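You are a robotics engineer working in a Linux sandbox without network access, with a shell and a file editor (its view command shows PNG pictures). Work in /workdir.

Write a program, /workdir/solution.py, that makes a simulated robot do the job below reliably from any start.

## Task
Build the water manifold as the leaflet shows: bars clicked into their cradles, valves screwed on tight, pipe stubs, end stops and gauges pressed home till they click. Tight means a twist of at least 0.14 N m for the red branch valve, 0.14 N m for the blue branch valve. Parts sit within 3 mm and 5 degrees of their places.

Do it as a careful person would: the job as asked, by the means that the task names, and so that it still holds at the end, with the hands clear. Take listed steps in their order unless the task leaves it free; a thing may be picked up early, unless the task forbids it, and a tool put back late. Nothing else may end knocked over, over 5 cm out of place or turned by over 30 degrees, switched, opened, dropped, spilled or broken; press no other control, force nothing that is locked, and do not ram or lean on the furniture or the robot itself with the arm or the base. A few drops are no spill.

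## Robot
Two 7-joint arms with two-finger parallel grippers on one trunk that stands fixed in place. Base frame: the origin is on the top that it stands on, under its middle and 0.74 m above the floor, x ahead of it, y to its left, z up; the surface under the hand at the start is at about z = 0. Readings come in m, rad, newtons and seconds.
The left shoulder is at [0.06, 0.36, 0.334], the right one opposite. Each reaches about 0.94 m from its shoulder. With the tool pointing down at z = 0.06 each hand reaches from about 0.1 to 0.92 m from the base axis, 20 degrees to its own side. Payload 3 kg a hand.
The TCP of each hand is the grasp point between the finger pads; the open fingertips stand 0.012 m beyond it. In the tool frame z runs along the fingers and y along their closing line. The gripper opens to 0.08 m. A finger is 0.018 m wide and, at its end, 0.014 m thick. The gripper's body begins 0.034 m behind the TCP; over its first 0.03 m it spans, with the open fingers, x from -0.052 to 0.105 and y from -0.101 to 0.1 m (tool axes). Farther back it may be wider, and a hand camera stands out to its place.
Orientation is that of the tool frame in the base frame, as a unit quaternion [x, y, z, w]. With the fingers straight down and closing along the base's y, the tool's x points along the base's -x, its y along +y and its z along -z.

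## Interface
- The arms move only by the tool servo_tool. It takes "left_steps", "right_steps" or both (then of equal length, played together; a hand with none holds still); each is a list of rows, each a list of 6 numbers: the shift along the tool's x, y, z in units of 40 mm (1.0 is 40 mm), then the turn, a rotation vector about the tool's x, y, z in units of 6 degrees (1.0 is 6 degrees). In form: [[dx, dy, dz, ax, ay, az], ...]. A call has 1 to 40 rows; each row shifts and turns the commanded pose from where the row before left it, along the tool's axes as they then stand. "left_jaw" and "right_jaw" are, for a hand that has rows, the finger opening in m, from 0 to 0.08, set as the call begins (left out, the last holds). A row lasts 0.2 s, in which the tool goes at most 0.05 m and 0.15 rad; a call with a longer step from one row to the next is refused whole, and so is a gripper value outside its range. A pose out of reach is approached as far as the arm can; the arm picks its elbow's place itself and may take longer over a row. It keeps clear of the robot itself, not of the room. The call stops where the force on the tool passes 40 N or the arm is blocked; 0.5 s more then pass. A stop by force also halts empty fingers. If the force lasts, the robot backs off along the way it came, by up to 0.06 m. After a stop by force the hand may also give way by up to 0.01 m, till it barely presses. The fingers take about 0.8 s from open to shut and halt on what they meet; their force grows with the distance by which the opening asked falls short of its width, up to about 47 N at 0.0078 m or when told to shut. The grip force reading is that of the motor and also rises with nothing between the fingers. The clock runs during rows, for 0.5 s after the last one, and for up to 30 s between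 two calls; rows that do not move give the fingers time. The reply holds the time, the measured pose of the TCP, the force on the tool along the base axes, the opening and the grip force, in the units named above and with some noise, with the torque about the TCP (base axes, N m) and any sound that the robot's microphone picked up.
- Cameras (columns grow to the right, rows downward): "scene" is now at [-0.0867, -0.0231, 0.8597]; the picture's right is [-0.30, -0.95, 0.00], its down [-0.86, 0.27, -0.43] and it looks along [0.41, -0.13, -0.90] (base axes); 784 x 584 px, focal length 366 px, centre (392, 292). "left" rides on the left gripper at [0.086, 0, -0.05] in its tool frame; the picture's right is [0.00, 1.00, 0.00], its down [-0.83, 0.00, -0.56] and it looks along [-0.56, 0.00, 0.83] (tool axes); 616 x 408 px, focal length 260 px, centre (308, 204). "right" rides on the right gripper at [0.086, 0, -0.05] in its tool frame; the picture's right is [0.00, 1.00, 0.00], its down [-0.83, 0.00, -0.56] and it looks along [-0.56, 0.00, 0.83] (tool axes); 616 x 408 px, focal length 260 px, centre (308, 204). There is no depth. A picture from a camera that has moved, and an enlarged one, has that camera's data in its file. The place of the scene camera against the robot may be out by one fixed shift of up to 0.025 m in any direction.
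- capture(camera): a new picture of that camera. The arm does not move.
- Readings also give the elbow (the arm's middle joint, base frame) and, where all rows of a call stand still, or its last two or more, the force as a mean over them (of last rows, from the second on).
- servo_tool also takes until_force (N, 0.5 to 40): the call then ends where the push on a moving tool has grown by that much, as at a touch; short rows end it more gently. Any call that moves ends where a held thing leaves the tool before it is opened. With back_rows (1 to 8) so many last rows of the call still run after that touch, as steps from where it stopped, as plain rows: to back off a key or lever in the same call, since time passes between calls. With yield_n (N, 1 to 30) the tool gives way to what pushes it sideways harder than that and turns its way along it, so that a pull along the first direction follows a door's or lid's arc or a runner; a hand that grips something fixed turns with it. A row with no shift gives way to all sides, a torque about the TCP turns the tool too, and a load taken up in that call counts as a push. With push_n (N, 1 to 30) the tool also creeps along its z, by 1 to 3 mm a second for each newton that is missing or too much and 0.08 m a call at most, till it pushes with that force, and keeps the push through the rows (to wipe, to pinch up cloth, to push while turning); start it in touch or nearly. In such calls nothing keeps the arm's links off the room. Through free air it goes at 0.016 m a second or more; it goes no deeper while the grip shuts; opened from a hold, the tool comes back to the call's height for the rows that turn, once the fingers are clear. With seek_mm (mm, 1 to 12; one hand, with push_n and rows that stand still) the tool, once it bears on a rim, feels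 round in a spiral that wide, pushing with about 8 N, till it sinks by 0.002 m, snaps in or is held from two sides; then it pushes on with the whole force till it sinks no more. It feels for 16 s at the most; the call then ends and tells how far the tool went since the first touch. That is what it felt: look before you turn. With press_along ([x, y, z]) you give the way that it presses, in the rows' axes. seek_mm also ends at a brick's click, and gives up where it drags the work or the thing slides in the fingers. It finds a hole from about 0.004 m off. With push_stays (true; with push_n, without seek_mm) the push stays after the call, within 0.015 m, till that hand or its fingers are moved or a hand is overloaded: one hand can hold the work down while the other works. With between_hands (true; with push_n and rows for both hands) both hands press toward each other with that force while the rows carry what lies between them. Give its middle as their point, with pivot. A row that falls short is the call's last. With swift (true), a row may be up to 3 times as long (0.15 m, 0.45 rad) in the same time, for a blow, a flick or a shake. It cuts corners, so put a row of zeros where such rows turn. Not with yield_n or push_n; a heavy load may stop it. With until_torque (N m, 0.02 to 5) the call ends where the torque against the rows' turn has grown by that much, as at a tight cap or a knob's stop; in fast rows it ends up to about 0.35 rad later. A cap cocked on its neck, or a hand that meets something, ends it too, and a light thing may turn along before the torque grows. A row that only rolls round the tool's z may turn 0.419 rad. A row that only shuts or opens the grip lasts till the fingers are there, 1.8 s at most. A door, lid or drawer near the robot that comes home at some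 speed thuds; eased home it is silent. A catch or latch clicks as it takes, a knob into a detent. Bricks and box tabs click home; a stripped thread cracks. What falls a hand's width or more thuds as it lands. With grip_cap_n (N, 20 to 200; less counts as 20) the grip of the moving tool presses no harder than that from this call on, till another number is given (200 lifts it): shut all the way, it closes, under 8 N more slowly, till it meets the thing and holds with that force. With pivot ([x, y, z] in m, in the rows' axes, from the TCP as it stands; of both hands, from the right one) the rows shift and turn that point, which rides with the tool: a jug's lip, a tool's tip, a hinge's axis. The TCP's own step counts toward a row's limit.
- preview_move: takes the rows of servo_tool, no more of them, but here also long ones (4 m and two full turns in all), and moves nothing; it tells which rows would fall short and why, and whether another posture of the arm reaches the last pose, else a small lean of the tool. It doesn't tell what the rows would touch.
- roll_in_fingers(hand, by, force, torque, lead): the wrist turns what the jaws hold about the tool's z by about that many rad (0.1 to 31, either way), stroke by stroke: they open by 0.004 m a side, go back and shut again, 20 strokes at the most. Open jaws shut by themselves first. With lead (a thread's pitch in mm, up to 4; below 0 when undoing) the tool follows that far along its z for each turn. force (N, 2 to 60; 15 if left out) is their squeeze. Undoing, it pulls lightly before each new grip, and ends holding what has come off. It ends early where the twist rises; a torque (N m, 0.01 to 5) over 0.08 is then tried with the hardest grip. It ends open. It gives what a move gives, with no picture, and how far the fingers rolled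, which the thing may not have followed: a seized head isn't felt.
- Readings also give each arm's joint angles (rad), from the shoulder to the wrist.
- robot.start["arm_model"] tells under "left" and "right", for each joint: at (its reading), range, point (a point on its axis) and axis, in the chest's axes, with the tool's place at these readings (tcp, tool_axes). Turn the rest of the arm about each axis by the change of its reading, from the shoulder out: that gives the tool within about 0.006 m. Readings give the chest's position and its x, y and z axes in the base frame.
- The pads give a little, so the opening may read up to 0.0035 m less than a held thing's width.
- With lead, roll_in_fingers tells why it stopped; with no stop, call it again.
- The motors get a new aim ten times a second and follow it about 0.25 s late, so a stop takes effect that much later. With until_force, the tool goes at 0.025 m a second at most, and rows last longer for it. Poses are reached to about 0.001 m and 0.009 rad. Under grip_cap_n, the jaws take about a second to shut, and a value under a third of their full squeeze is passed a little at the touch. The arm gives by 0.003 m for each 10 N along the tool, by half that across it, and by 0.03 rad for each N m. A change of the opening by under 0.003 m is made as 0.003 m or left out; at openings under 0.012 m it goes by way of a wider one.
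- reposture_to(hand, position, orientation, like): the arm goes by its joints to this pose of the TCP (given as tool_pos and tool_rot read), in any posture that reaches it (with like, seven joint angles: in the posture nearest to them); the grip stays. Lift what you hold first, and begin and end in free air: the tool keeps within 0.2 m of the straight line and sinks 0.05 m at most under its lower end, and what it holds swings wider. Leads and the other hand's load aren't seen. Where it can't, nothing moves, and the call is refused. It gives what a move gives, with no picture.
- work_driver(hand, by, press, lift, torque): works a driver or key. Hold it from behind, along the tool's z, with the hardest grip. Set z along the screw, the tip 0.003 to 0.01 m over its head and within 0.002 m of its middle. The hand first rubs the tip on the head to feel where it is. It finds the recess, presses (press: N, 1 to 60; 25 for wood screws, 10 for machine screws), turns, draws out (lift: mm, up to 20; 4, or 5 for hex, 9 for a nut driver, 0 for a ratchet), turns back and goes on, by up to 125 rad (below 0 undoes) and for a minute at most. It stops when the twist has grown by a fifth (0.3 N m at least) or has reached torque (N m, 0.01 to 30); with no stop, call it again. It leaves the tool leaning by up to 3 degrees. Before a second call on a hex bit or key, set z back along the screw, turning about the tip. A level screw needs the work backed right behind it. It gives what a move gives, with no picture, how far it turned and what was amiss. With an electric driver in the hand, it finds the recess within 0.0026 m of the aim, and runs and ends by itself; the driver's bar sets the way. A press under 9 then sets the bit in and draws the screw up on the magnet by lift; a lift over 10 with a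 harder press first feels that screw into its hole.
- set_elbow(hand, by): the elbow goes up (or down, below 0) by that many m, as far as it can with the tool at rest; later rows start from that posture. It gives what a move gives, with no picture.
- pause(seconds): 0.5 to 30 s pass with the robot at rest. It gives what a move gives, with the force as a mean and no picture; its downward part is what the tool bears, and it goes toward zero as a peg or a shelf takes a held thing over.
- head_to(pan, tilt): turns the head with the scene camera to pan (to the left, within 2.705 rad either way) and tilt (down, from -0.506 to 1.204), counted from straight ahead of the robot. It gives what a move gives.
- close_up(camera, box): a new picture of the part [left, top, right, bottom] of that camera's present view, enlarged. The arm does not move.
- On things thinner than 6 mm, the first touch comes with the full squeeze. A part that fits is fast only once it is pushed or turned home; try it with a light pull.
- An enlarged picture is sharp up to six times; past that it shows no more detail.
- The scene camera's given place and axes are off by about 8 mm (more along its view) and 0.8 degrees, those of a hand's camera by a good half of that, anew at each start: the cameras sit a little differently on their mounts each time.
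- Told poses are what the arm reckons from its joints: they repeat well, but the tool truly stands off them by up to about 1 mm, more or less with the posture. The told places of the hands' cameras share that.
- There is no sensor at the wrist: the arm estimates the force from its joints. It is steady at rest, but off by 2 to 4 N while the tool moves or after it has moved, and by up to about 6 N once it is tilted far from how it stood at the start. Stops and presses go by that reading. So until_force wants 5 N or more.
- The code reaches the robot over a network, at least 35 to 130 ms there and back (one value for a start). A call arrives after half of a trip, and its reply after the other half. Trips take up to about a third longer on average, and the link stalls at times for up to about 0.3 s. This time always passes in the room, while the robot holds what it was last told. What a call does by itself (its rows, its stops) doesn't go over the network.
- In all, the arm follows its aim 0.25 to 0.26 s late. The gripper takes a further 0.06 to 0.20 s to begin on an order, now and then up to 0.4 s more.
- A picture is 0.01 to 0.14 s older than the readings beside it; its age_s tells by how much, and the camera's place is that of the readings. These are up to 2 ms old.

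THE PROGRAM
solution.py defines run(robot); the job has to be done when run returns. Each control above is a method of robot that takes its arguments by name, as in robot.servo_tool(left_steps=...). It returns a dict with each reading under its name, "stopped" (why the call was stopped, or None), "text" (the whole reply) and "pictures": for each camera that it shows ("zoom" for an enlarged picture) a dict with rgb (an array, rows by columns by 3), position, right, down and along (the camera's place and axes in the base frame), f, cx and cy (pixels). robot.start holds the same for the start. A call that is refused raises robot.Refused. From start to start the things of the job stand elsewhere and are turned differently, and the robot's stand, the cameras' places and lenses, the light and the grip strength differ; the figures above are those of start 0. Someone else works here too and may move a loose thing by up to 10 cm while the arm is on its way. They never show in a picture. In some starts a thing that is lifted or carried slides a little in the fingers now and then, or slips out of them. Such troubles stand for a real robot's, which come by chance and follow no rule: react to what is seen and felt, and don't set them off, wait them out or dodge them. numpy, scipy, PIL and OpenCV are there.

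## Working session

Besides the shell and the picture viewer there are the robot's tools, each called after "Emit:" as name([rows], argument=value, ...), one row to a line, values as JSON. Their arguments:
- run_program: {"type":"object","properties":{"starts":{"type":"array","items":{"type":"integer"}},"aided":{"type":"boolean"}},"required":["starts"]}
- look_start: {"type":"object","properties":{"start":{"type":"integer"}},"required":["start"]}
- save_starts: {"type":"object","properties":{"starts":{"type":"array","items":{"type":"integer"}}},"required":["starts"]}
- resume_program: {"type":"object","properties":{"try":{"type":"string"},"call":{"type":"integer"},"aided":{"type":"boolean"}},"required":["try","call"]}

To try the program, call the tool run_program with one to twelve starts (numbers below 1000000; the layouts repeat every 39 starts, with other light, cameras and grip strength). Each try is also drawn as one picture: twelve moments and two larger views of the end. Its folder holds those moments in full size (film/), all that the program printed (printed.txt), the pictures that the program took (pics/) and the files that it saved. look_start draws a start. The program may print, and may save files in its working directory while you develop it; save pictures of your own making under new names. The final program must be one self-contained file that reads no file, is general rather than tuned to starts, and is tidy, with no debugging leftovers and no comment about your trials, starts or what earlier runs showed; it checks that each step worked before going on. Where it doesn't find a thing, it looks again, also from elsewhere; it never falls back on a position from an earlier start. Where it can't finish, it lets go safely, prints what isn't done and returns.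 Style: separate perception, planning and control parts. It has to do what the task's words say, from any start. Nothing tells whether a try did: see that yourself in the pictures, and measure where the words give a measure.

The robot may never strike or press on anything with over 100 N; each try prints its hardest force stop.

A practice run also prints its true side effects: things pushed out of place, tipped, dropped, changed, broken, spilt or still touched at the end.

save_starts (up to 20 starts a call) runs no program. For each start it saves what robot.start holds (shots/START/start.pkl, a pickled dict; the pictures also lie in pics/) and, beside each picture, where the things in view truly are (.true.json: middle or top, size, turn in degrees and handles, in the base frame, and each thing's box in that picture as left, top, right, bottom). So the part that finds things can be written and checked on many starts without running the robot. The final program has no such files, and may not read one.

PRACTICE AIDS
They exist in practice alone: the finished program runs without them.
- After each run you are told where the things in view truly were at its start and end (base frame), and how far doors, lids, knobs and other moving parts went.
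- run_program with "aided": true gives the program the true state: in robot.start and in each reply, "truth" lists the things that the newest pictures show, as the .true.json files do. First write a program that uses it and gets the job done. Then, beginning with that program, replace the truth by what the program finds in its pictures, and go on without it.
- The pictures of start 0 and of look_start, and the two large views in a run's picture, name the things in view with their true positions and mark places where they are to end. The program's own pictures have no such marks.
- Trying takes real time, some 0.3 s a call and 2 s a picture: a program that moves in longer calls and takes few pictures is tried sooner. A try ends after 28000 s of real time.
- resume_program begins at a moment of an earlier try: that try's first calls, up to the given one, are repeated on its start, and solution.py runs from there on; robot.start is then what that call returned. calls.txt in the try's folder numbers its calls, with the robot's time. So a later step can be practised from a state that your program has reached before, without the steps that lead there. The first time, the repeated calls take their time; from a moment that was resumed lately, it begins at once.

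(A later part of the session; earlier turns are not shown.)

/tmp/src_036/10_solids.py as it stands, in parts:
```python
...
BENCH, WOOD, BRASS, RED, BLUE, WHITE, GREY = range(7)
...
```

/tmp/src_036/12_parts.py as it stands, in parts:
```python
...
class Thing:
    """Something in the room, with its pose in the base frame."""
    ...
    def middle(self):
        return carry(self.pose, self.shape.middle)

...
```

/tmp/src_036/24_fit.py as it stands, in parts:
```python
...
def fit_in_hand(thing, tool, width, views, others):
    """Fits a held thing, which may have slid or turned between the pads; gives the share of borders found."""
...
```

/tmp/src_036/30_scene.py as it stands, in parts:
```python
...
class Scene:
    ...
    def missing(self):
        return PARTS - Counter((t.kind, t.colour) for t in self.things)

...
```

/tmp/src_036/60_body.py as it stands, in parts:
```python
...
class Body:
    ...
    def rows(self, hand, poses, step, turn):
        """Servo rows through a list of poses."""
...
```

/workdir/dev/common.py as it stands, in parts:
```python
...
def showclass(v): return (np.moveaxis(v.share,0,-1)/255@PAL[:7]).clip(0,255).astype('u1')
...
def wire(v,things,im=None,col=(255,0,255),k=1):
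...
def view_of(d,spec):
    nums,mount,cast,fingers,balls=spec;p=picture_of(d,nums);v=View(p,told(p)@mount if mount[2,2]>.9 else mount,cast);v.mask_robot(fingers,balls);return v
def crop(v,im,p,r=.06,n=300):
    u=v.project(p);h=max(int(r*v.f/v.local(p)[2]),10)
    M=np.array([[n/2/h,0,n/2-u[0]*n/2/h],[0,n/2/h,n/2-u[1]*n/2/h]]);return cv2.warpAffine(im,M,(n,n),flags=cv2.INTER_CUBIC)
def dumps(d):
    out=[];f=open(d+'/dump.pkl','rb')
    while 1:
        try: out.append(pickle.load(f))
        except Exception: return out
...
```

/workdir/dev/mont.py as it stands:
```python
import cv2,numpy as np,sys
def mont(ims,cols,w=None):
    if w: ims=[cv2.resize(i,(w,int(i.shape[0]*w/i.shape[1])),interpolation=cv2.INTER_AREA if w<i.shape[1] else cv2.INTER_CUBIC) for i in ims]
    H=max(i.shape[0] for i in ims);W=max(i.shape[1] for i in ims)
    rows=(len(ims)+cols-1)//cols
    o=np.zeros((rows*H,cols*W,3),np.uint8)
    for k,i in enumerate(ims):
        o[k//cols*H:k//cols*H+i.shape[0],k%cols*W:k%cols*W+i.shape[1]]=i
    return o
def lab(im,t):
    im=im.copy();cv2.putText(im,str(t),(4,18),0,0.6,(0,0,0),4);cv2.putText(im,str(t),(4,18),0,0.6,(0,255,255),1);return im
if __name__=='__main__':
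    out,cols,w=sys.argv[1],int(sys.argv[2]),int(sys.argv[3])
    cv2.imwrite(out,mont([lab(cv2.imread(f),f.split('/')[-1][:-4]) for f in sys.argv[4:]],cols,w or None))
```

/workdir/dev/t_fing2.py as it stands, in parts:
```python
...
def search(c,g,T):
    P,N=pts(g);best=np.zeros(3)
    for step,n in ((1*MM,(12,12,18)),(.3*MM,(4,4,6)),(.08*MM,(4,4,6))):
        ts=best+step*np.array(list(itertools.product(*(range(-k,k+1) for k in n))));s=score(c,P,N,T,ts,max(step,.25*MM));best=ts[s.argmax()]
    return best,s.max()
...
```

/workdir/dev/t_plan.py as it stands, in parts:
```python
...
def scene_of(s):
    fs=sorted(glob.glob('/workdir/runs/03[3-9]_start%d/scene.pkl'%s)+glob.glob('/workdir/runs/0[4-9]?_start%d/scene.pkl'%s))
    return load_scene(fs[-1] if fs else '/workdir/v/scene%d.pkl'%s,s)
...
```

```bash
cd /workdir && cat dev/cl.py; python3 dev/cl.py 036 38 440 490 | cut -c1-200
```

```text
import sys,pickle,numpy as np
from scipy.spatial.transform import Rotation as R
f=open('/workdir/runs/%s_start%s/calls.pkl'%(sys.argv[1],sys.argv[2]),'rb');a,b=map(int,sys.argv[3:5])
while 1:
    try: n,name,k,r=pickle.load(f)
    except Exception: break
    if a<=n<=b:
        h=k.get('hand') or ('left' if 'left_steps' in k else 'right' if 'right_steps' in k else None)
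        if h is None: continue
        Rm=R.from_quat(r[h+'_tool_rot']).as_matrix();rows=np.array(k.get(h+'_steps',[[0]*6]));mv=Rm@rows[:,:3].sum(0)*40
        o={x.split('_')[-1] if 'jaw' in x else x:round(y,3) for x,y in k.items() if isinstance(y,(int,float))}
        print(n,'%.1f'%r['t'],name[:3],'mv',mv.round(1),'rz %.0f'%(rows[:,5].sum()*6),o or '','->',(np.array(r[h+'_tool_pos'])*1e3).round(1),'F',np.round(r.get(h+'_mean force',r[h+'_force']),0),'M',np.round(r[h+'_moment'],2),'w%.1f'%(r[h+'_gripper_width']*1e3),r.get('heard') or '','STOP' if r['stopped'] else '')
440 583.5 rep mv [0. 0. 0.] rz 0  -> [ 362.5 -150.2  146.9] F [-1.  0. -0.] M [-0.06 -0.08  0.22] w24.6  
445 586.9 ser mv [  0.1   0.4 -11.6] rz 0 {'until_force': 12} -> [ 362.6 -149.9  135.7] F [-1. -0. -0.] M [-0.06 -0.15  0.18] w24.6  
449 590.3 ser mv [ -0.3   0.1 -12.8] rz -0 {'until_force': 12} -> [ 362.4 -149.7  122.8] F [-2. -1. -0.] M [-0.03 -0.26  0.07] w24.6  
450 591.5 ser mv [ 0.  0. -0.] rz 0  -> [ 362.3 -149.7  122.8] F [-2. -1. -1.] M [-0.01 -0.29  0.06] w24.6  
451 592.8 ser mv [ 0. -0. -2.] rz 0  -> [ 362.3 -150.   120.4] F [-1. -1. -0.] M [ 0.09 -0.17  0.16] w24.6  
452 594.4 ser mv [ 0. -0. -3.] rz 0  -> [ 362.2 -150.   117.9] F [-1. -1. -1.] M [ 0.02 -0.08  0.11] w24.6  
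453 595.9 ser mv [ 0. -0. -3.] rz 0  -> [ 362.4 -149.6  114.9] F [-1. -1. -0.] M [ 0.04 -0.12  0.19] w24.6  
454 597.5 ser mv [ 0. -0. -3.] rz 0  -> [ 362.2 -149.6  111.5] F [ 0. -1. -0.] M [ 0.18 -0.13  0.12] w24.6  
455 599.0 ser mv [ 0. -0. -3.] rz 0  -> [ 362.5 -149.5  111.1] F [-9. -8. 21.] M [ 0.12 -0.03  0.1 ] w24.6  
456 600.3 ser mv [-1.  -0.8  2.4] rz 0  -> [ 362.4 -149.6  111.1] F [ 5.  2. -3.] M [-0.17 -0.16  0.05] w24.6  
457 601.9 ser mv [ 0.8  0.4 -4.7] rz 0  -> [ 362.8 -149.2  110.5] F [-7. -6. 23.] M [0.02 0.06 0.13] w24.6  
458 603.4 ser mv [-0.7 -0.6  3. ] rz 0  -> [ 362.7 -149.3  110.5] F [1. 0. 5.] M [-0.03 -0.04  0.15] w24.6  
459 604.8 ser mv [ 0.3  0.1 -2.3] rz 0  -> [ 362.8 -149.2  110.5] F [-6. -5. 20.] M [-0.08  0.09  0.11] w24.6  
460 606.1 ser mv [-0.5 -0.4  2.1] rz 0  -> [ 362.8 -149.4  110.5] F [2. 4. 3.] M [-0.08 -0.13  0.09] w24.6  
461 607.5 ser mv [ 0.5  0.6 -0.8] rz 0  -> [ 362.8 -149.2  110.5] F [-3. -2. 11.] M [-0.08 -0.1  -0.05] w24.6  
462 608.8 ser mv [-0.1 -0.1  1.7] rz 0  -> [ 362.7 -149.3  110.5] F [ 4.  2. -2.] M [ 0.06 -0.29 -0.05] w24.6  
463 610.1 ser mv [ 0.7  0.4 -2.4] rz 0  -> [ 362.9 -149.2  110.4] F [-8. -5. 16.] M [-0.04 -0.15  0.03] w24.6  
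464 611.7 ser mv [-0.8 -0.4  3.1] rz 0  -> [ 362.  -149.7  111. ] F [ 3.  3. -4.] M [-0.08 -0.22 -0.01] w24.6  
465 613.0 ser mv [ 0.6  0.4 -2.7] rz 0  -> [ 362.8 -149.2  110.3] F [-3. -2. 12.] M [-0.19 -0.05 -0.08] w24.6  
466 614.8 ser mv [0. 0. 0.] rz 0 {'jaw': 0.038} -> [ 362.7 -149.3  110.2] F [-1. -1.  0.] M [-0.16 -0.23 -0.07] w37.4  
467 616.1 ser mv [-0.2  0.1 42. ] rz 0  -> [ 362.3 -149.4  150.6] F [ 0. -0. -0.] M [-0.13 -0.02  0.11] w37.4  
468 618.8 rep mv [0. 0. 0.] rz 0  -> [ 362.5 -150.   159.7] F [-1. -1. -0.] M [ 0.   -0.02  0.14] w37.4  
470 619.7 ser mv [0. 0. 0.] rz 35  -> [ 362.2 -150.2  159.4] F [-0. -0. -0.] M [-0.24  0.01  0.05] w37.4  
474 622.3 ser mv [0. 0. 0.] rz -70  -> [ 362.5 -150.1  159.5] F [-1.  0. -0.] M [-0.15 -0.08 -0.08] w37.4  
478 625.7 ser mv [0. 0. 0.] rz -144  -> [ 362.6 -150.2  160.7] F [-1.  0. -0.] M [-0.18 -0.09 -0.04] w37.4  
479 628.2 ser mv [  0.2   0.5 -50. ] rz -0 {'until_force': 9} -> [ 363.2 -149.1  110.2] F [-3. -1.  1.] M [ 0.06 -0.33  0.16] w37.4  
480 629.4 ser mv [-0. -0. -0.] rz 0  -> [ 363.1 -149.3  110.3] F [-3. -1.  1.] M [ 0.06 -0.34  0.15] w37.4  
481 630.1 ser mv [0. 0. 0.] rz 0  -> [ 363.1 -149.3  110.3] F [-3. -1.  1.] M [ 0.05 -0.32  0.16] w37.4  
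482 631.9 ser mv [0. 0. 0.] rz 0 {'grip_cap_n': 28, 'jaw': 0.0} -> [ 362.9 -149.6  110.3] F [-3. -1.  1.] M [ 0.05 -0.23  0.11] w24.6  
483 633.3 ser mv [-0.  -0.  -1.5] rz 0  -> [ 363.2 -149.4  110.2] F [-4. -2.  7.] M [ 0.08 -0.15  0.13] w24.6  
484 634.4 ser mv [ 0.1 -0.1 -0.1] rz 20  -> [ 363.1 -149.8  109.9] F [-4. -3.  5.] M [ 0.09 -0.14 -0.12] w24.6  
485 635.6 ser mv [-0.2 -0.3 -0.1] rz 20  -> [ 362.9 -150.1  109.8] F [-3. -2.  6.] M [-0.04 -0.13  0.06] w24.6  
486 636.7 ser mv [-0.3 -0.2 -0.1] rz 20  -> [ 362.6 -150.5  109.8] F [-1.  0.  2.] M [-0.18  0.17  0.21] w24.6  
487 637.9 ser mv [-0.4 -0.3 -0.1] rz 20  -> [ 362.2 -150.6  109.7] F [-3. -1.  4.] M [-0.06 -0.1   0.04] w24.6  
488 639.0 ser mv [-0.4  0.  -0.1] rz 20  -> [ 361.9 -150.7  109.7] F [-3. -1.  5.] M [-0.17 -0.12 -0.02] w24.6  
489 640.1 ser mv [-0.3  0.  -0.1] rz 20  -> [ 361.6 -150.6  109.6] F [-4. -0.  4.] M [-0.07 -0.17  0.13] w24.6  
490 641.3 ser mv [-0.2  0.2 -0.1] rz 20  -> [ 361.3 -150.1  109.4] F [-3.  0.  5.] M [-0.04 -0.2   0.05] w24.6  
```

```bash
cd /workdir && cat > /tmp/s.py <<'EOF'
import sys;sys.path.insert(0,'/workdir/dev')
from t_plan import *
for s in (0,1,15,22):
    a,sc=scene_of(s);print(s,dict(sc.missing()),[(str(t),t.middle.round(2).tolist()) for t in sc.loose if 'stub' in t.kind and t.colour==RED])
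EOF
python3 /tmp/s.py; cat /tmp/p3.txt | tail -8 | cut -c1-250
```

```text
0 {('short stub', 3): 1} [('red long stub', [0.39, 0.16, 0.05]), ('red long stub', [0.37, 0.22, 0.05]), ('red short stub', [0.4, 0.1, 0.04])]
1 {('short stub', 3): 1} [('red long stub', [0.42, 0.0, 0.05]), ('red long stub', [0.42, 0.12, 0.05]), ('red short stub', [0.42, 0.06, 0.04])]
15 {('short stub', 3): 1} [('red long stub', [0.42, 0.23, 0.05]), ('red short stub', [0.42, 0.17, 0.04]), ('red long stub', [0.41, 0.11, 0.05])]
22 {('short stub', 3): 1} [('red long stub', [0.42, -0.0, 0.05]), ('red short stub', [0.42, 0.06, 0.04]), ('red long stub', [0.42, 0.12, 0.05])]
12 135 Rbba 48>-42 c9 t12~ | Rbba 0>0 c4 t12 | Rrba 0>0 c6 t11 | Rbva 44>-46 c6 t12~ | Rbva 39>-51 c7 t20~
13 159 HEM blue valve 8 | Rbba 0>0 c9 t27~ | Rbba -23>67 c12~ | Rbva -30>60 c15~ | Lrva 44>-46 c7 t11~ | Rrva 0>0 c5 t16~ | Rrva 0>0 c4 t14~ | Ren 15>15 c13
15 112 Rbba 0>0 c7 t9~ | Rbva -30>60 c13~ | Rbva 0>0 c7 t8~ | Lrva 39>-51 c6 t9~ | Lrva 0>0 c5 t21~ | FAIL red short stub
17 92 Lrva 0>0 c4 t9~
18 100 HEM blue valve 9 | Lrva 0>0 c8 t9~ | Ren 15>15 c13
20 105 HEM red valve 8 | Rbva -30>60 c12~ | Rrva 0>0 c5 t15~ | Rrva 0>0 c5 t13~
21 92 Lbva 39>-51 c9 t8~ | Lbva 44>-46 c6 t10~ | Rbva 0>0 c4 t11~
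22 110 Rbva 45>45 c9 t12~ | Rbva 0>0 c5 t10~ | FAIL red short stub | Ren 15>15 c13
```

```bash
cd /workdir && grep -E "SCREW|  valve|screwed" runs/036_start35/log.txt | sed -n 12,19p | cut -c1-120; python3 dev/cl.py 036 35 925 985 | cut -c1-170
```

```text
1198.4 #832   valve 0.72 [0.4, 0.3, -0.2] [0.0, 0.0, -3.5]
1198.4 #832   screwed True 3.11 FINAL YAW -3.5
1333.0 #913 SCREW red valve [268.4, -329.4, 48.0]
1341.4 #923   valve 0.75 [-0.1, 0.6, 5.0] [0.0, 0.0, -7.8]
1368.6 #944   valve 0.76 [-0.2, 0.9, 5.1] [0.0, 0.0, 7.3]
1395.3 #965   valve 0.74 [-0.2, 0.8, 5.0] [0.0, 0.0, 7.5]
1520.8 #1058   valve 0.76 [0.1, 0.2, 0.4] [0.0, 0.0, 5.5]
1520.8 #1058   screwed True 3.11 FINAL YAW 5.5
925 1345.9 ser mv [  0.1  -0.7 -50. ] rz 0 {'until_force': 9} -> [ 269.1 -329.9  110. ] F [ 1. -2. -0.] M [0.18 0.03 0.2 ] w37.4  
926 1347.2 ser mv [0. 0. 0.] rz 0  -> [ 269.2 -329.8  110.1] F [ 1. -2. -0.] M [0.23 0.02 0.19] w37.4  
927 1349.2 ser mv [0. 0. 0.] rz 0 {'grip_cap_n': 28, 'jaw': 0.0} -> [ 268.6 -330.1  110.1] F [ 1. -2. -1.] M [ 0.19 -0.02  0.1 ] w24.1  
928 1351.3 ser mv [-0.6 -0.3  5. ] rz 0  -> [ 267.8 -330.3  114.9] F [-0. -2. -4.] M [ 0.24 -0.11  0.18] w22.9  
929 1352.4 ser mv [0. 0. 0.] rz -8  -> [ 267.7 -330.2  114.7] F [ 1. -2. -2.] M [0.05 0.09 0.14] w22.9  
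930 1354.0 ser mv [ 0.   0.  -2.5] rz 0  -> [ 267.9 -330.1  112.4] F [ 0. -2. -2.] M [ 0.18 -0.02  0.2 ] w22.9  
931 1355.6 ser mv [ 0.   0.  -3.9] rz 0  -> [ 267.9 -330.3  110.9] F [ 1. -0.  3.] M [0.17 0.1  0.21] w22.9  
932 1357.1 ser mv [ 0.   0.2 -2.5] rz 0  -> [ 268.1 -330.4  110.9] F [-0.  3.  9.] M [0.27 0.14 0.21] w22.9  
933 1358.5 ser mv [-0.   0.6 -0.8] rz 0  -> [ 268.1 -330.2  110.8] F [ 0. -0.  9.] M [0.31 0.04 0.21] w22.9  
934 1360.0 ser mv [0.  0.2 1.6] rz 0  -> [ 268.1 -330.1  110.8] F [ 1. -2.  6.] M [0.23 0.09 0.2 ] w22.9  
935 1361.5 ser mv [0. 0. 0.] rz 0 {'grip_cap_n': 200, 'jaw': 0.036} -> [ 268.  -330.1  110.8] F [ 1. -2. -0.] M [0.25 0.05 0.2 ] w35.9  
936 1363.2 ser mv [-0.   0.1 50. ] rz 0  -> [ 268.1 -329.1  156.9] F [ 1. -0. -1.] M [ 0.03 -0.07  0.1 ] w35.9  
937 1364.2 ser mv [0. 0. 0.] rz 30  -> [ 268.  -329.2  156.2] F [-0. -2. -0.] M [ 0.29 -0.2   0.08] w35.9  
941 1367.4 ser mv [0. 0. 0.] rz -70  -> [ 267.9 -329.1  156.7] F [-0. -3. -1.] M [ 0.42 -0.17  0.3 ] w35.9  
945 1370.2 ser mv [0. 0. 0.] rz 33  -> [ 268.4 -329.1  156.5] F [-1. -2. -1.] M [ 0.17 -0.29  0.18] w35.9  
946 1372.8 ser mv [  0.5  -1.2 -47. ] rz 0 {'until_force': 9} -> [ 268.6 -330.1  110.1] F [-1. -1.  2.] M [-0.1  -0.12  0.17] w35.9  
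947 1374.0 ser mv [-0. -0.  0.] rz 0  -> [ 268.8 -330.   110.1] F [-1. -1.  2.] M [-0.1  -0.11  0.18] w35.9  
948 1376.0 ser mv [0. 0. 0.] rz 0 {'grip_cap_n': 28, 'jaw': 0.0} -> [ 268.7 -330.1  110.2] F [-1. -1.  1.] M [ 0.03 -0.09  0.1 ] w23.7  
949 1377.7 ser mv [-0.1 -0.1  5. ] rz 0  -> [ 268.5 -329.7  114.2] F [ 0. -1. -1.] M [ 0.14 -0.07  0.15] w23.7  
950 1378.7 ser mv [0. 0. 0.] rz 7  -> [ 268.6 -329.7  114.2] F [-0. -1. -1.] M [ 0.09 -0.07  0.15] w23.7  
951 1380.7 ser mv [-0.   0.  -2.5] rz 0  -> [ 268.8 -329.6  112.2] F [-0. -2. -1.] M [ 0.15 -0.1   0.22] w22.9  
952 1382.3 ser mv [-0.   0.  -3.9] rz 0  -> [ 268.6 -330.6  110.7] F [-0. -0.  3.] M [ 0.26 -0.01  0.31] w22.9  
953 1383.8 ser mv [ 0.   0.3 -2.6] rz 0  -> [ 268.6 -330.7  110.6] F [-1.  3.  9.] M [0.32 0.04 0.31] w22.9  
954 1385.3 ser mv [-0.1  0.6 -0.9] rz 0  -> [ 268.6 -330.6  110.6] F [-2.  1. 10.] M [0.34 0.05 0.32] w22.9  
955 1386.8 ser mv [-0.1  0.4  1.5] rz 0  -> [ 268.6 -330.6  110.7] F [ 1. -4.  6.] M [ 0.34 -0.01  0.29] w22.9  
956 1388.4 ser mv [0. 0. 0.] rz 0 {'grip_cap_n': 200, 'jaw': 0.036} -> [ 268.6 -330.6  110.6] F [ 0. -2. -1.] M [ 0.23 -0.01  0.29] w35.9  
957 1390.1 ser mv [ 0.  0. 50.] rz 0  -> [ 268.4 -328.9  156.5] F [-0. -2. -0.] M [ 0.2  -0.1   0.07] w35.9  
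958 1391.2 ser mv [0. 0. 0.] rz 30  -> [ 268.5 -328.6  156.5] F [-1. -2. -1.] M [ 0.2  -0.26  0.16] w35.9  
962 1394.2 ser mv [0. 0. 0.] rz -70  -> [ 268.4 -329.2  156.3] F [-0. -2. -1.] M [ 0.25 -0.18  0.16] w35.9  
966 1397.0 ser mv [0. 0. 0.] rz 32  -> [ 268.  -329.   156.1] F [ 1. -3.  1.] M [ 0.2  -0.21  0.15] w35.9  
967 1399.5 ser mv [  0.2  -1.  -46.6] rz 0 {'until_force': 9} -> [ 268.3 -330.3  110. ] F [-1. -3.  1.] M [ 0.32 -0.12  0.26] w35.9  
968 1400.8 ser mv [ 0.  0. -0.] rz 0  -> [ 268.3 -330.3  110. ] F [-1. -3.  2.] M [ 0.31 -0.11  0.27] w35.9  
969 1401.7 ser mv [0. 0. 0.] rz 0  -> [ 268.3 -330.3  110. ] F [-1. -3.  2.] M [ 0.31 -0.11  0.27] w35.9  
970 1403.6 ser mv [0. 0. 0.] rz 0 {'grip_cap_n': 28, 'jaw': 0.0} -> [ 268.3 -330.2  110.1] F [-1. -2.  1.] M [ 0.25 -0.1   0.26] w24.1  
971 1405.1 ser mv [-0.   0.  -1.5] rz 0  -> [ 268.3 -330.2  110. ] F [-1. -0.  5.] M [ 0.26 -0.08  0.25] w24.1  
972 1406.5 ser mv [ 0.   0.1 -0.1] rz 20  -> [ 268.3 -330.5  109.9] F [-1.  0.  4.] M [ 0.16 -0.03  0.19] w23.7  
973 1407.8 ser mv [-0.1 -0.3 -0.1] rz 20  -> [ 268.4 -330.8  109.8] F [-2. -4.  3.] M [ 0.27 -0.11  0.18] w23.3  
974 1409.0 ser mv [-0.  -0.3 -0.1] rz 20  -> [ 268.1 -330.8  109.7] F [-3. -2.  3.] M [0.26 0.07 0.28] w23.3  
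975 1410.4 ser mv [-0.3  0.1 -0.1] rz 20  -> [ 267.6 -330.6  109.7] F [-3. -4.  2.] M [ 0.39 -0.16  0.2 ] w22.9  
976 1411.7 ser mv [-0.4  0.4 -0.1] rz 20  -> [ 267.3 -330.2  109.6] F [-2. -5.  2.] M [ 0.1  -0.21  0.18] w22.9  
977 1412.9 ser mv [-0.1  0.5 -0.1] rz 20  -> [ 267.3 -329.7  109.7] F [-1. -5.  2.] M [ 0.16 -0.01  0.08] w22.9  
978 1414.2 ser mv [ 0.2  0.5 -0.1] rz 20  -> [ 267.3 -329.4  109.6] F [-0. -6.  2.] M [0.32 0.08 0.23] w22.9  
979 1415.5 ser mv [ 0.1  0.3 -0.1] rz 20  -> [ 267.5 -329.1  109.4] F [ 0. -5.  2.] M [ 0.24 -0.01  0.16] w22.9  
980 1416.7 ser mv [ 0.3  0.2 -0.1] rz 20  -> [ 267.8 -328.8  109.3] F [-1. -7.  0.] M [ 0.3  -0.06  0.15] w22.9  
981 1418.0 ser mv [ 0.4  0.2 -0.1] rz 20  -> [ 268.  -328.9  109. ] F [-1. -6.  2.] M [ 0.16 -0.18  0.24] w22.9  
982 1419.2 ser mv [ 0.2 -0.2 -0.1] rz 20  -> [ 268.4 -328.9  108.9] F [ 0. -3.  4.] M [ 0.22 -0.1   0.15] w22.9  
983 1420.5 ser mv [ 0.4 -0.1 -0.1] rz 20  -> [ 268.9 -328.8  108.7] F [-2. -3.  2.] M [ 0.22 -0.14  0.14] w22.9  
984 1421.6 ser mv [0. 0. 0.] rz 0 {'grip_cap_n': 200, 'jaw': 0.036} -> [ 268.7 -328.7  108.6] F [-2. -2.  2.] M [ 0.11 -0.14  0.17] w35.9  
985 1423.0 ser mv [-0.   0.   2.5] rz 0  -> [ 268.5 -328.2  110.9] F [-1. -2. -2.] M [ 0.17 -0.13  0.11] w35.9  
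```

```bash
cd /workdir && cat dev/lg.py; grep -nE "pop|PRESS_HOME|SETBACK|NOT SEATED|limit at 40|UNDO" runs/036_start31/log.txt | cut -c1-190 | head -50
```

```text
import sys,re
# python3 dev/lg.py RUN START from to [width]: compact log by call numbers
a,b=int(sys.argv[3]),int(sys.argv[4]);w=int(sys.argv[5]) if len(sys.argv)>5 else 170
for l in open('/workdir/runs/%s_start%s/log.txt'%(sys.argv[1],sys.argv[2])):
    m=re.match(r'\s*[\d.]+ #(\d+) (.*)',l)
    if m and a<=int(m[1])<=b:
        s=re.sub(r'np.float64\(([^)]*)\)',r'\1',m[2]);s=re.sub(r'(\d\d)\.\d\b',r'\1',s).replace(', ',' ').replace(' heard None','').replace('(right hand)','R').replace('(left hand)','L').replace('(the readings are from after the stop)','')
        print(m[1],re.sub(r' +',' ',s)[:w])
24: 298.0 #194 PRESS_HOME blue bar 0 1
87: 970.6 #648 SETBACK right the right arm was stopped: stopped (right hand): the held thing left the tool; the commanded pose is now the measured one w 0.0
145:1717.1 #1197 SETBACK left the left arm was stopped: stopped (left hand): the held thing left the tool; the commanded pose is now the measured one w 0.0066
239:2364.4 #1654 SETBACK right the end stop slipped out of the fingers w 0.0
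275:2554.9 #1791   NOT SEATED above 10.7 F [0.1, -0.4, 7.6]
282:2573.2 #1805   NOT SEATED above 10.3 F [0.9, 0.4, 6.6]
292:2605.7 #1829     servo None heard pop pos [220.0, -278.7, 156.3] F [4.1, -2.8, 1.9] w 0.0237
294:2612.7 #1832 PRESS_HOME red bar 10 11
296:2616.8 #1833 SETBACK right the right arm has no free way w 0.0
297:2624.0 #1834 PRESS_HOME blue bar 10 11
301:2659.7 #1856 PRESS_HOME end stop 10 11
305:2692.3 #1878 PRESS_HOME red bar 10 11
307:2692.3 #1878 SETBACK right the right arm has no free way w 0.0
308:2701.8 #1879 PRESS_HOME blue bar 10 11
312:2738.8 #1903 PRESS_HOME end stop 10 11
314:2764.9 #1922     servo e tool passed its limit at 40 N (the readings are from after the stop) heard None pos [220.1, -279.4, 176.4] F [2.5, -2.6, 3.5] w 0.0
316:2769.2 #1924 PRESS_HOME end stop 10 11
320:2799.0 #1945 PRESS_HOME end stop 10 11
322:2821.8 #1962     servo e tool passed its limit at 40 N (the readings are from after the stop) heard None pos [220.5, -279.1, 176.6] F [1.2, -1.1, 2.0] w 0.0
324:2826.1 #1964 PRESS_HOME end stop 10 11
326:2850.2 #1982     servo e tool passed its limit at 40 N (the readings are from after the stop) heard None pos [220.3, -279.0, 176.4] F [2.2, -2.1, 2.3] w 0.0
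328:2854.5 #1984 PRESS_HOME end stop 10 11
330:2880.2 #2003     servo e tool passed its limit at 40 N (the readings are from after the stop) heard None pos [219.5, -279.3, 176.5] F [1.8, -1.1, 1.7] w 0.0
367:3099.0 #2147 PRESS_HOME blue bar 13 14
371:3135.2 #2169 PRESS_HOME red bar 13 14
373:3135.2 #2169 SETBACK right the right arm has no free way w 0.0
374:3146.4 #2170 PRESS_HOME end stop 13 14
378:3198.4 #2203 PRESS_HOME end stop 13 14
382:3240.3 #2231 PRESS_HOME end stop 13 14
386:3282.6 #2258 PRESS_HOME end stop 13 14
390:3333.6 #2289 PRESS_HOME gauge 13 14
396:3342.6 #2293 SETBACK left the right arm can't get there w 0.0
397:3343.4 #2294 PRESS_HOME gauge 13 14
402:3344.9 #2295 SETBACK left the right arm can't get there w 0.0
```

```bash
cd /workdir && python3 dev/lg.py 036 31 1740 1925 150; python3 dev/cl.py 036 31 1812 1832 | cut -c1-170
```

```text
1750  on: above 1.2 F [-0.7 3.6 6.4]
1756  servo None heard snap pos [312 -120 154] F [-1.2 2.1 20] w 0.0248
1756  press True F [-1.0 3.0 21] zero [0.0 -0.0 -1.0]
1759  release at home+ [0.3 0.7 -0.2] [-0.1 -0.2 -0.1]
1761 PLAN end stop 1s right mount end stop [401 -563 12] w 24 lean [45 45] to [218 -280 154] cost 14
1769  approach ([-0.1 1.1 -0.1] [0.0 0.0 0.0])
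1774  took w 0.0237 45
1781  hold 1.00 [-0.4 0.0 0.3] [0.1 -8.9 0.1]
1781  aim part-nominal [-0.0 0.0 0.0] tool [218 -280 155]
1785  hold 1.00 [-0.1 0.1 -0.2] [0.0 -0.0 0.0]
1785  aim part-nominal [-0.0 0.0 0.0] tool [218 -280 155]
1791  servo row 3 R: it sank and bears again or is held from two sides pos [221 -278 166] F [0.9 -2.6 1.4] w 0.0237
1791  SEEK left 10 [2.9 2.1 10]
1791  NOT SEATED above 10 F [0.1 -0.4 7.6]
1795  hold 0.97 [0.0 -0.1 0.1] [0.0 -0.0 0.0]
1795  aim part-nominal [-0.0 0.0 0.0] tool [218 -280 155]
1799  hold 1.00 [-0.1 0.3 -0.1] [0.0 -0.2 0.0]
1799  aim part-nominal [-0.0 0.0 0.0] tool [218 -280 155]
1805  servo row 3 R: it sank and bears again or is held from two sides pos [220 -278 165] F [1.3 -1.3 -0.2] w 0.0237
1805  SEEK left 10 [2.6 2.1 10]
1805  NOT SEATED above 10 F [0.9 0.4 6.6]
1809  hold 1.00 [0.1 -0.1 0.1] [-0.0 -0.1 -0.0]
1809  aim part-nominal [-0.0 0.0 0.0] tool [218 -280 155]
1813  hold 1.00 [0.1 -0.2 0.0] [-0.0 -0.0 -0.0]
1813  aim part-nominal [-0.0 0.0 0.0] tool [218 -280 155]
1819  servo row 3 R: it sank and bears again or is held from two sides pos [220 -278 165] F [0.4 -3.0 -0.6] w 0.0237
1819  SEEK left 9.9 [2.6 1.6 9.9]
1819  on: above 9.9 F [0.6 0.2 6.2]
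1828  servo None heard snap pos [220 -278 153] F [-4.9 -3.4 29] w 0.0237
1828  press True F [-5.0 -1.0 30] zero [1.0 -3.0 0.0]
1829  servo None heard pop pos [220 -278 156] F [4.1 -2.8 1.9] w 0.0237
1830  release at home+ [2.1 1.3 0.8] [0.2 -0.9 0.1]
1832 PRESS_HOME red bar 10 11
1832  pressing ('right' [40 11 42] 50 10)
1833 SETBACK right the right arm has no free way w 0.0
1834 PRESS_HOME blue bar 10 11
1834  pressing ('right' [-40 -11 42] 50 6.8)
1854  servo e tool passed its limit at 41 N pos [327 -238 62] F [0.8 -2.1 1.5] w 0.0
1854  press False F [-0.0 0.0 39] zero [0.0 -2.0 -0.0]
1856 PRESS_HOME end stop 10 11
1856  pressing ('right' [-0.7 -0.4 40] 40 5.6)
1876  servo e tool passed its limit at 42 N pos [219 -278 176] F [1.6 -1.9 1.5] w 0.0
1876  press False F [-3.0 -2.0 38] zero [1.0 -2.0 -0.0]
1878 PRESS_HOME red bar 10 11
1878  pressing ('right' [40 11 42] 50 13)
1878 SETBACK right the right arm has no free way w 0.0
1879 PRESS_HOME blue bar 10 11
1879  pressing ('right' [-40 -11 42] 50 6.9)
1901  servo e tool passed its limit at 42 N pos [327 -239 63] F [0.9 -2.4 1.9] w 0.0
1901  press False F [-1.0 -0.0 38] zero [1.0 -2.0 -0.0]
1903 PRESS_HOME end stop 10 11
1903  pressing ('right' [-0.7 -0.4 40] 40 5.6)
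1922  servo e tool passed its limit at 40 N pos [220 -279 176] F [2.5 -2.6 3.5] w 0.0
1922  press False F [-4.0 -2.0 38] zero [2.0 -2.0 1.0]
1924 PRESS_HOME end stop 10 11
1924  pressing ('right' [-0.7 -0.4 40] 40 5.6)
1814 2580.3 ser mv [ -0.1   0.2 -13. ] rz 0 {'until_force': 12} -> [ 217.9 -280.6  179.5] F [ 1. -3. -0.] M [ 0.03 -0.24  0.16] w23.7  
1815 2581.5 ser mv [ 0. -0.  0.] rz -0  -> [ 218.  -280.5  179.5] F [ 1. -3. -0.] M [ 0.06 -0.22  0.14] w23.7  
1816 2582.9 ser mv [-0.  0. -2.] rz 0  -> [ 218.  -280.5  177.5] F [ 1. -3.  0.] M [ 0.   -0.26  0.23] w23.7  
1817 2584.6 ser mv [-0.  0. -3.] rz 0  -> [ 218.3 -280.1  175.6] F [ 0. -3.  4.] M [-0.09 -0.25  0.18] w23.7  
1818 2586.2 ser mv [-0.  0. -3.] rz 0  -> [ 218.5 -279.7  175.5] F [-0. -6. 18.] M [-0.06 -0.35  0.19] w23.7  
1819 2592.5 ser mv [0. 0. 0.] rz 0 {'push_n': 10, 'seek_mm': 5} -> [ 220.7 -278.4  165.2] F [ 1. -3.  6.] M [-0.05 -0.1   0.21] w23.7  STOP
1820 2593.9 ser mv [ 0.1  0.  -1.7] rz 0  -> [ 220.9 -278.3  165.1] F [-1. -4.  8.] M [-0.07 -0.1   0.22] w23.7  
1821 2595.3 ser mv [-0.1 -0.1 -1.3] rz 0  -> [ 221.  -278.2  165. ] F [-1. -4. 12.] M [-0.06 -0.11  0.22] w23.7  
1822 2596.8 ser mv [-0.2 -0.2 -1.3] rz 0  -> [ 221.1 -278.2  164.9] F [-2. -4. 17.] M [-0.07 -0.12  0.2 ] w23.7  
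1823 2598.2 ser mv [-0.3 -0.2 -1.2] rz 0  -> [ 220.9 -278.2  164.7] F [-0. -4. 20.] M [-0.05 -0.14  0.17] w23.7  
1824 2599.6 ser mv [-0.1 -0.2 -1.6] rz 0  -> [ 220.9 -278.3  164.4] F [-1. -5. 29.] M [-0.04 -0.14  0.15] w23.7  
1825 2601.0 ser mv [-0.2 -0.2  1. ] rz 0  -> [ 220.9 -278.4  164.3] F [-1. -5. 25.] M [-0.07 -0.16  0.16] w23.7  
1826 2602.4 ser mv [-0.2 -0.2 -1.4] rz 0  -> [ 220.9 -278.3  164.1] F [-1. -5. 28.] M [-0.07 -0.13  0.14] w23.7  
1827 2603.9 ser mv [-0.2 -0.3 -1.7] rz 0  -> [ 219.4 -279.2  157.3] F [-0. -2.  7.] M [-0.02 -0.79  0.14] w23.7  
1828 2605.7 ser mv [ 0.3  0.1 -8.1] rz 0  -> [ 220.  -278.8  153.9] F [-5. -4. 30.] M [ 0.16 -2.01  0.  ] w23.7 snap 
1829 2607.5 ser mv [-0.9 -0.2  7.8] rz 0  -> [ 220.  -278.7  156.3] F [ 4. -2.  2.] M [ 0.07 -1.12 -0.07] w23.7 pop 
1830 2609.0 ser mv [ 0.4  0.  -0.6] rz 0  -> [ 220.2 -278.7  156.1] F [ 2. -2.  5.] M [ 0.07 -1.21  0.01] w23.7  
1831 2611.0 ser mv [0. 0. 0.] rz 0 {'jaw': 0.038} -> [ 220.  -279.3  155.1] F [ 1. -2.  0.] M [ 0.03 -0.08  0.18] w37.7  
1832 2612.7 ser mv [ 0.1  0.  49.5] rz 0  -> [ 219.1 -280.3  204.5] F [ 1. -2. -2.] M [-0.13  0.01  0.09] w37.7  
```

```bash
cd /workdir && cat > dev/t_hold.py <<'EOF'
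import sys,re,glob
for d in sorted(glob.glob('/workdir/runs/%s_start*'%sys.argv[1])):
    cur=None;rows=[]
    for l in open(d+'/log.txt'):
        m=re.match(r'\s*[\d.]+ #(\d+) (.*)',l)
        if not m: continue
        s=m[2].strip()
        if s.startswith('PLAN'):
            k=re.search(r'mount (.*?) \[.*lean \[([\d.]+), ([\d.]+)\]',s);cur=None
            if k: cur=dict(n=m[1],kind=k[1],lean=(k[2],k[3]),ev=[]);rows.append(cur)
        elif cur is not None:
            if s.startswith('hold'):
                v=eval('['+s[10:].replace('] [','],[')+']')
                if max(map(abs,v[1]))>2.5 or max(map(abs,v[0]))>1.5: cur['ev'].append('H%s%s%s'%(s[5:9],v[0],v[1]))
            elif s.startswith('SEEK'): cur['ev'].append('S'+s[9:])
            elif s.startswith('NOT SEATED'): cur['ev'].append('NS'+s.split()[3])
            elif s.startswith('on:') and float(s.split()[2])>3 and 'valve' not in cur['kind']: cur['ev'].append('ON'+s.split()[2])
            elif 'heard pop' in s: cur['ev'].append('POP')
            elif s.startswith('SETBACK'): cur['ev'].append('SB '+s[8:60])
            elif s.startswith('PRESS_HOME') and 'bar' not in cur['kind']: cur['ev'].append('PH')
    for r in rows:
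        if r['ev'] and re.search(sys.argv[2],r['kind']): print(d.split('start')[1],r['n'],r['kind'],*r['lean'],' '.join(r['ev']).replace(', ',' ')[:210])
EOF
python3 dev/t_hold.py 036 'stub|stop|gauge'
```

```text
14 1522 red long stub 0.0 0.0 S 1.8 [-0.2 0.0 1.8]
14 1687 end stop 0.0 0.0 SB left the fingers missed the end stop w 0.038
16 1660 blue long stub 15.0 15.0 S 1.6 [0.3 0.1 1.6]
16 1842 end stop 45.0 45.0 H1.00[0.3 0.2 0.3][-0.0 -6.0 -0.0] ON9.8
19 1372 blue short stub 0.0 0.0 H0.97[-1.6 0.4 1.2][0.2 1.2 0.0]
19 1468 red short stub 0.0 0.0 S 0.3 [-0.5 0.1 0.3]
25 1363 blue short stub 0.0 0.0 H1.00[-2.1 -0.1 1.7][-0.1 0.3 0.0]
25 1408 blue short stub 0.0 0.0 H1.00[-1.7 0.0 2.2][0.1 0.5 0.0]
25 1558 blue long stub 0.0 0.0 S 0.5 [0.9 -0.0 0.5]
25 1843 gauge 0.0 0.0 POP S 2.8 [4.2 -2.7 2.8] PH
26 1670 end stop 15.0 15.0 S -0.1 [-0.8 -1.6 -0.1]
26 1749 end stop 45.0 45.0 H0.62[-0.8 -0.3 0.2][0.1 -2.6 0.1]
31 1412 blue short stub 0.0 0.0 S 2.2 [-0.8 -1.1 2.2]
31 1502 red short stub 0.0 0.0 H1.00[-0.9 -0.2 1.6][-0.2 -0.3 0.0] S 0.6 [-0.3 0.2 0.6]
31 1638 end stop 15.0 15.0 SB right the end stop slipped out of the fingers w 0.0
31 1761 end stop 45.0 45.0 H1.00[-0.4 0.0 0.3][0.1 -8.9 0.1] S 10.7 [2.9 2.1 10.7] NS10.7 S 10.3 [2.6 2.1 10.3] NS10.3 S 9.9 [2.6 1.6 9.9] ON9.9 POP PH SB right the right arm has no free way w 0.0 PH PH PH SB right the right arm has no f
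31 2005 end stop 44.0 46.0 H0.87[-2.0 0.1 1.6][-0.0 6.9 0.0] S 2.2 [0.2 -3.1 2.2]
31 2098 gauge 0.0 0.0 PH PH SB right the right arm has no free way w 0.0 PH PH PH PH PH SB left the right arm can't get there w 0.0 PH SB left the right arm can't get there w 0.0
33 1565 red short stub 15.0 15.0 S 1.1 [-0.4 -0.1 1.1]
33 1917 gauge 0.0 0.0 SB right the gauge slipped out of the fingers w 0.0006
34 1276 blue short stub 0.0 0.0 H0.95[-0.6 0.1 1.9][-0.2 1.9 -0.0]
34 1322 blue short stub 0.0 0.0 S 2.1 [-0.1 -0.4 2.1]
34 1361 red short stub 15.0 15.0 S 2.1 [-0.5 0.5 2.1]
34 1403 red short stub 15.0 15.0 S 1.6 [-0.1 -0.1 1.6]
34 1481 red long stub 30.0 30.0 S 2.1 [-1.1 0.3 2.1]
35 1497 blue short stub 0.0 0.0 H1.00[-3.3 -0.0 2.5][0.1 1.1 0.0]
35 1585 red short stub 0.0 0.0 SB left the red short stub slipped out of the fingers w
35 1616 red short stub 0.0 0.0 S 0.6 [0.7 0.5 0.6]
35 1663 red short stub 0.0 0.0 S 0.6 [0.2 0.6 0.6]
35 1700 blue long stub 0.0 0.0 S 0.4 [0.3 -0.7 0.4]
35 1793 end stop 0.0 0.0 H0.96[-1.2 -0.0 2.1][-0.0 1.2 -0.0]
35 1845 end stop 0.0 0.0 H0.98[-1.1 -0.0 1.6][-0.1 0.1 0.0]
35 1933 end stop 0.0 0.0 H1.00[-1.0 -0.2 2.2][0.0 0.3 -0.0] S -0.5 [-0.8 -1.1 -0.5]
38 1245 blue short stub 0.0 0.0 S 1.4 [-0.3 0.3 1.4]
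38 1331 red short stub 0.0 0.0 S 1.7 [-0.0 0.2 1.7]
38 1463 red long stub 0.0 0.0 S 2.2 [-0.1 0.1 2.2]
6 1445 blue short stub 0.0 0.0 S 1.1 [0.0 0.3 1.1]
6 1589 red short stub 0.0 0.0 SB left the red short stub slipped out of the fingers w
6 1608 red short stub 0.0 0.0 S 1.6 [-0.7 1.0 1.6]
6 1695 red long stub 0.0 0.0 S 1.6 [-0.3 -0.3 1.6]
6 1777 end stop 0.0 0.0 SB right the right arm was stopped: stopped (right hand
9 1522 red short stub 0.0 0.0 S 1.4 [-0.3 -0.1 1.4]
9 1660 end stop 0.0 0.0 S 1.6 [-0.1 0.1 1.6]
```

```bash
cd /workdir && cat > /tmp/s.py <<'EOF'
import sys;sys.path.insert(0,'/workdir/dev')
from common import *
ims=[]
for s,n0 in ((16,1842),(26,1749),(31,1761),(31,2005)):
    d='runs/036_start%d'%s
    for tag,n,specs,things,extra in dumps(d):
        if tag=='hold' and n>n0:
            kind,col,p,tool,w=extra;views=[view_of(d,x) for x in specs];T=[Thing(*t) for t in things]
            t=Thing(kind,col,p);v=views[-1];raw=crop(v,np.ascontiguousarray(v.rgb[...,::-1]),t.middle,.025,250)
            a=crop(v,wire(v,[t],col=(0,255,0)),t.middle,.025,250);c=crop(v,showclass(v),t.middle,.025,250);m=t.middle
            r=fit_in_hand(t,tool,w,views,T);b=crop(v,wire(v,[t],col=(0,255,0)),m,.025,250)
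            ims+=[lab(raw,'%d %d'%(s,n)),a,b,c];break
cv2.imwrite('v/a.png',mont(ims,4))
EOF
python3 /tmp/s.py
```

```text
(no output)
```

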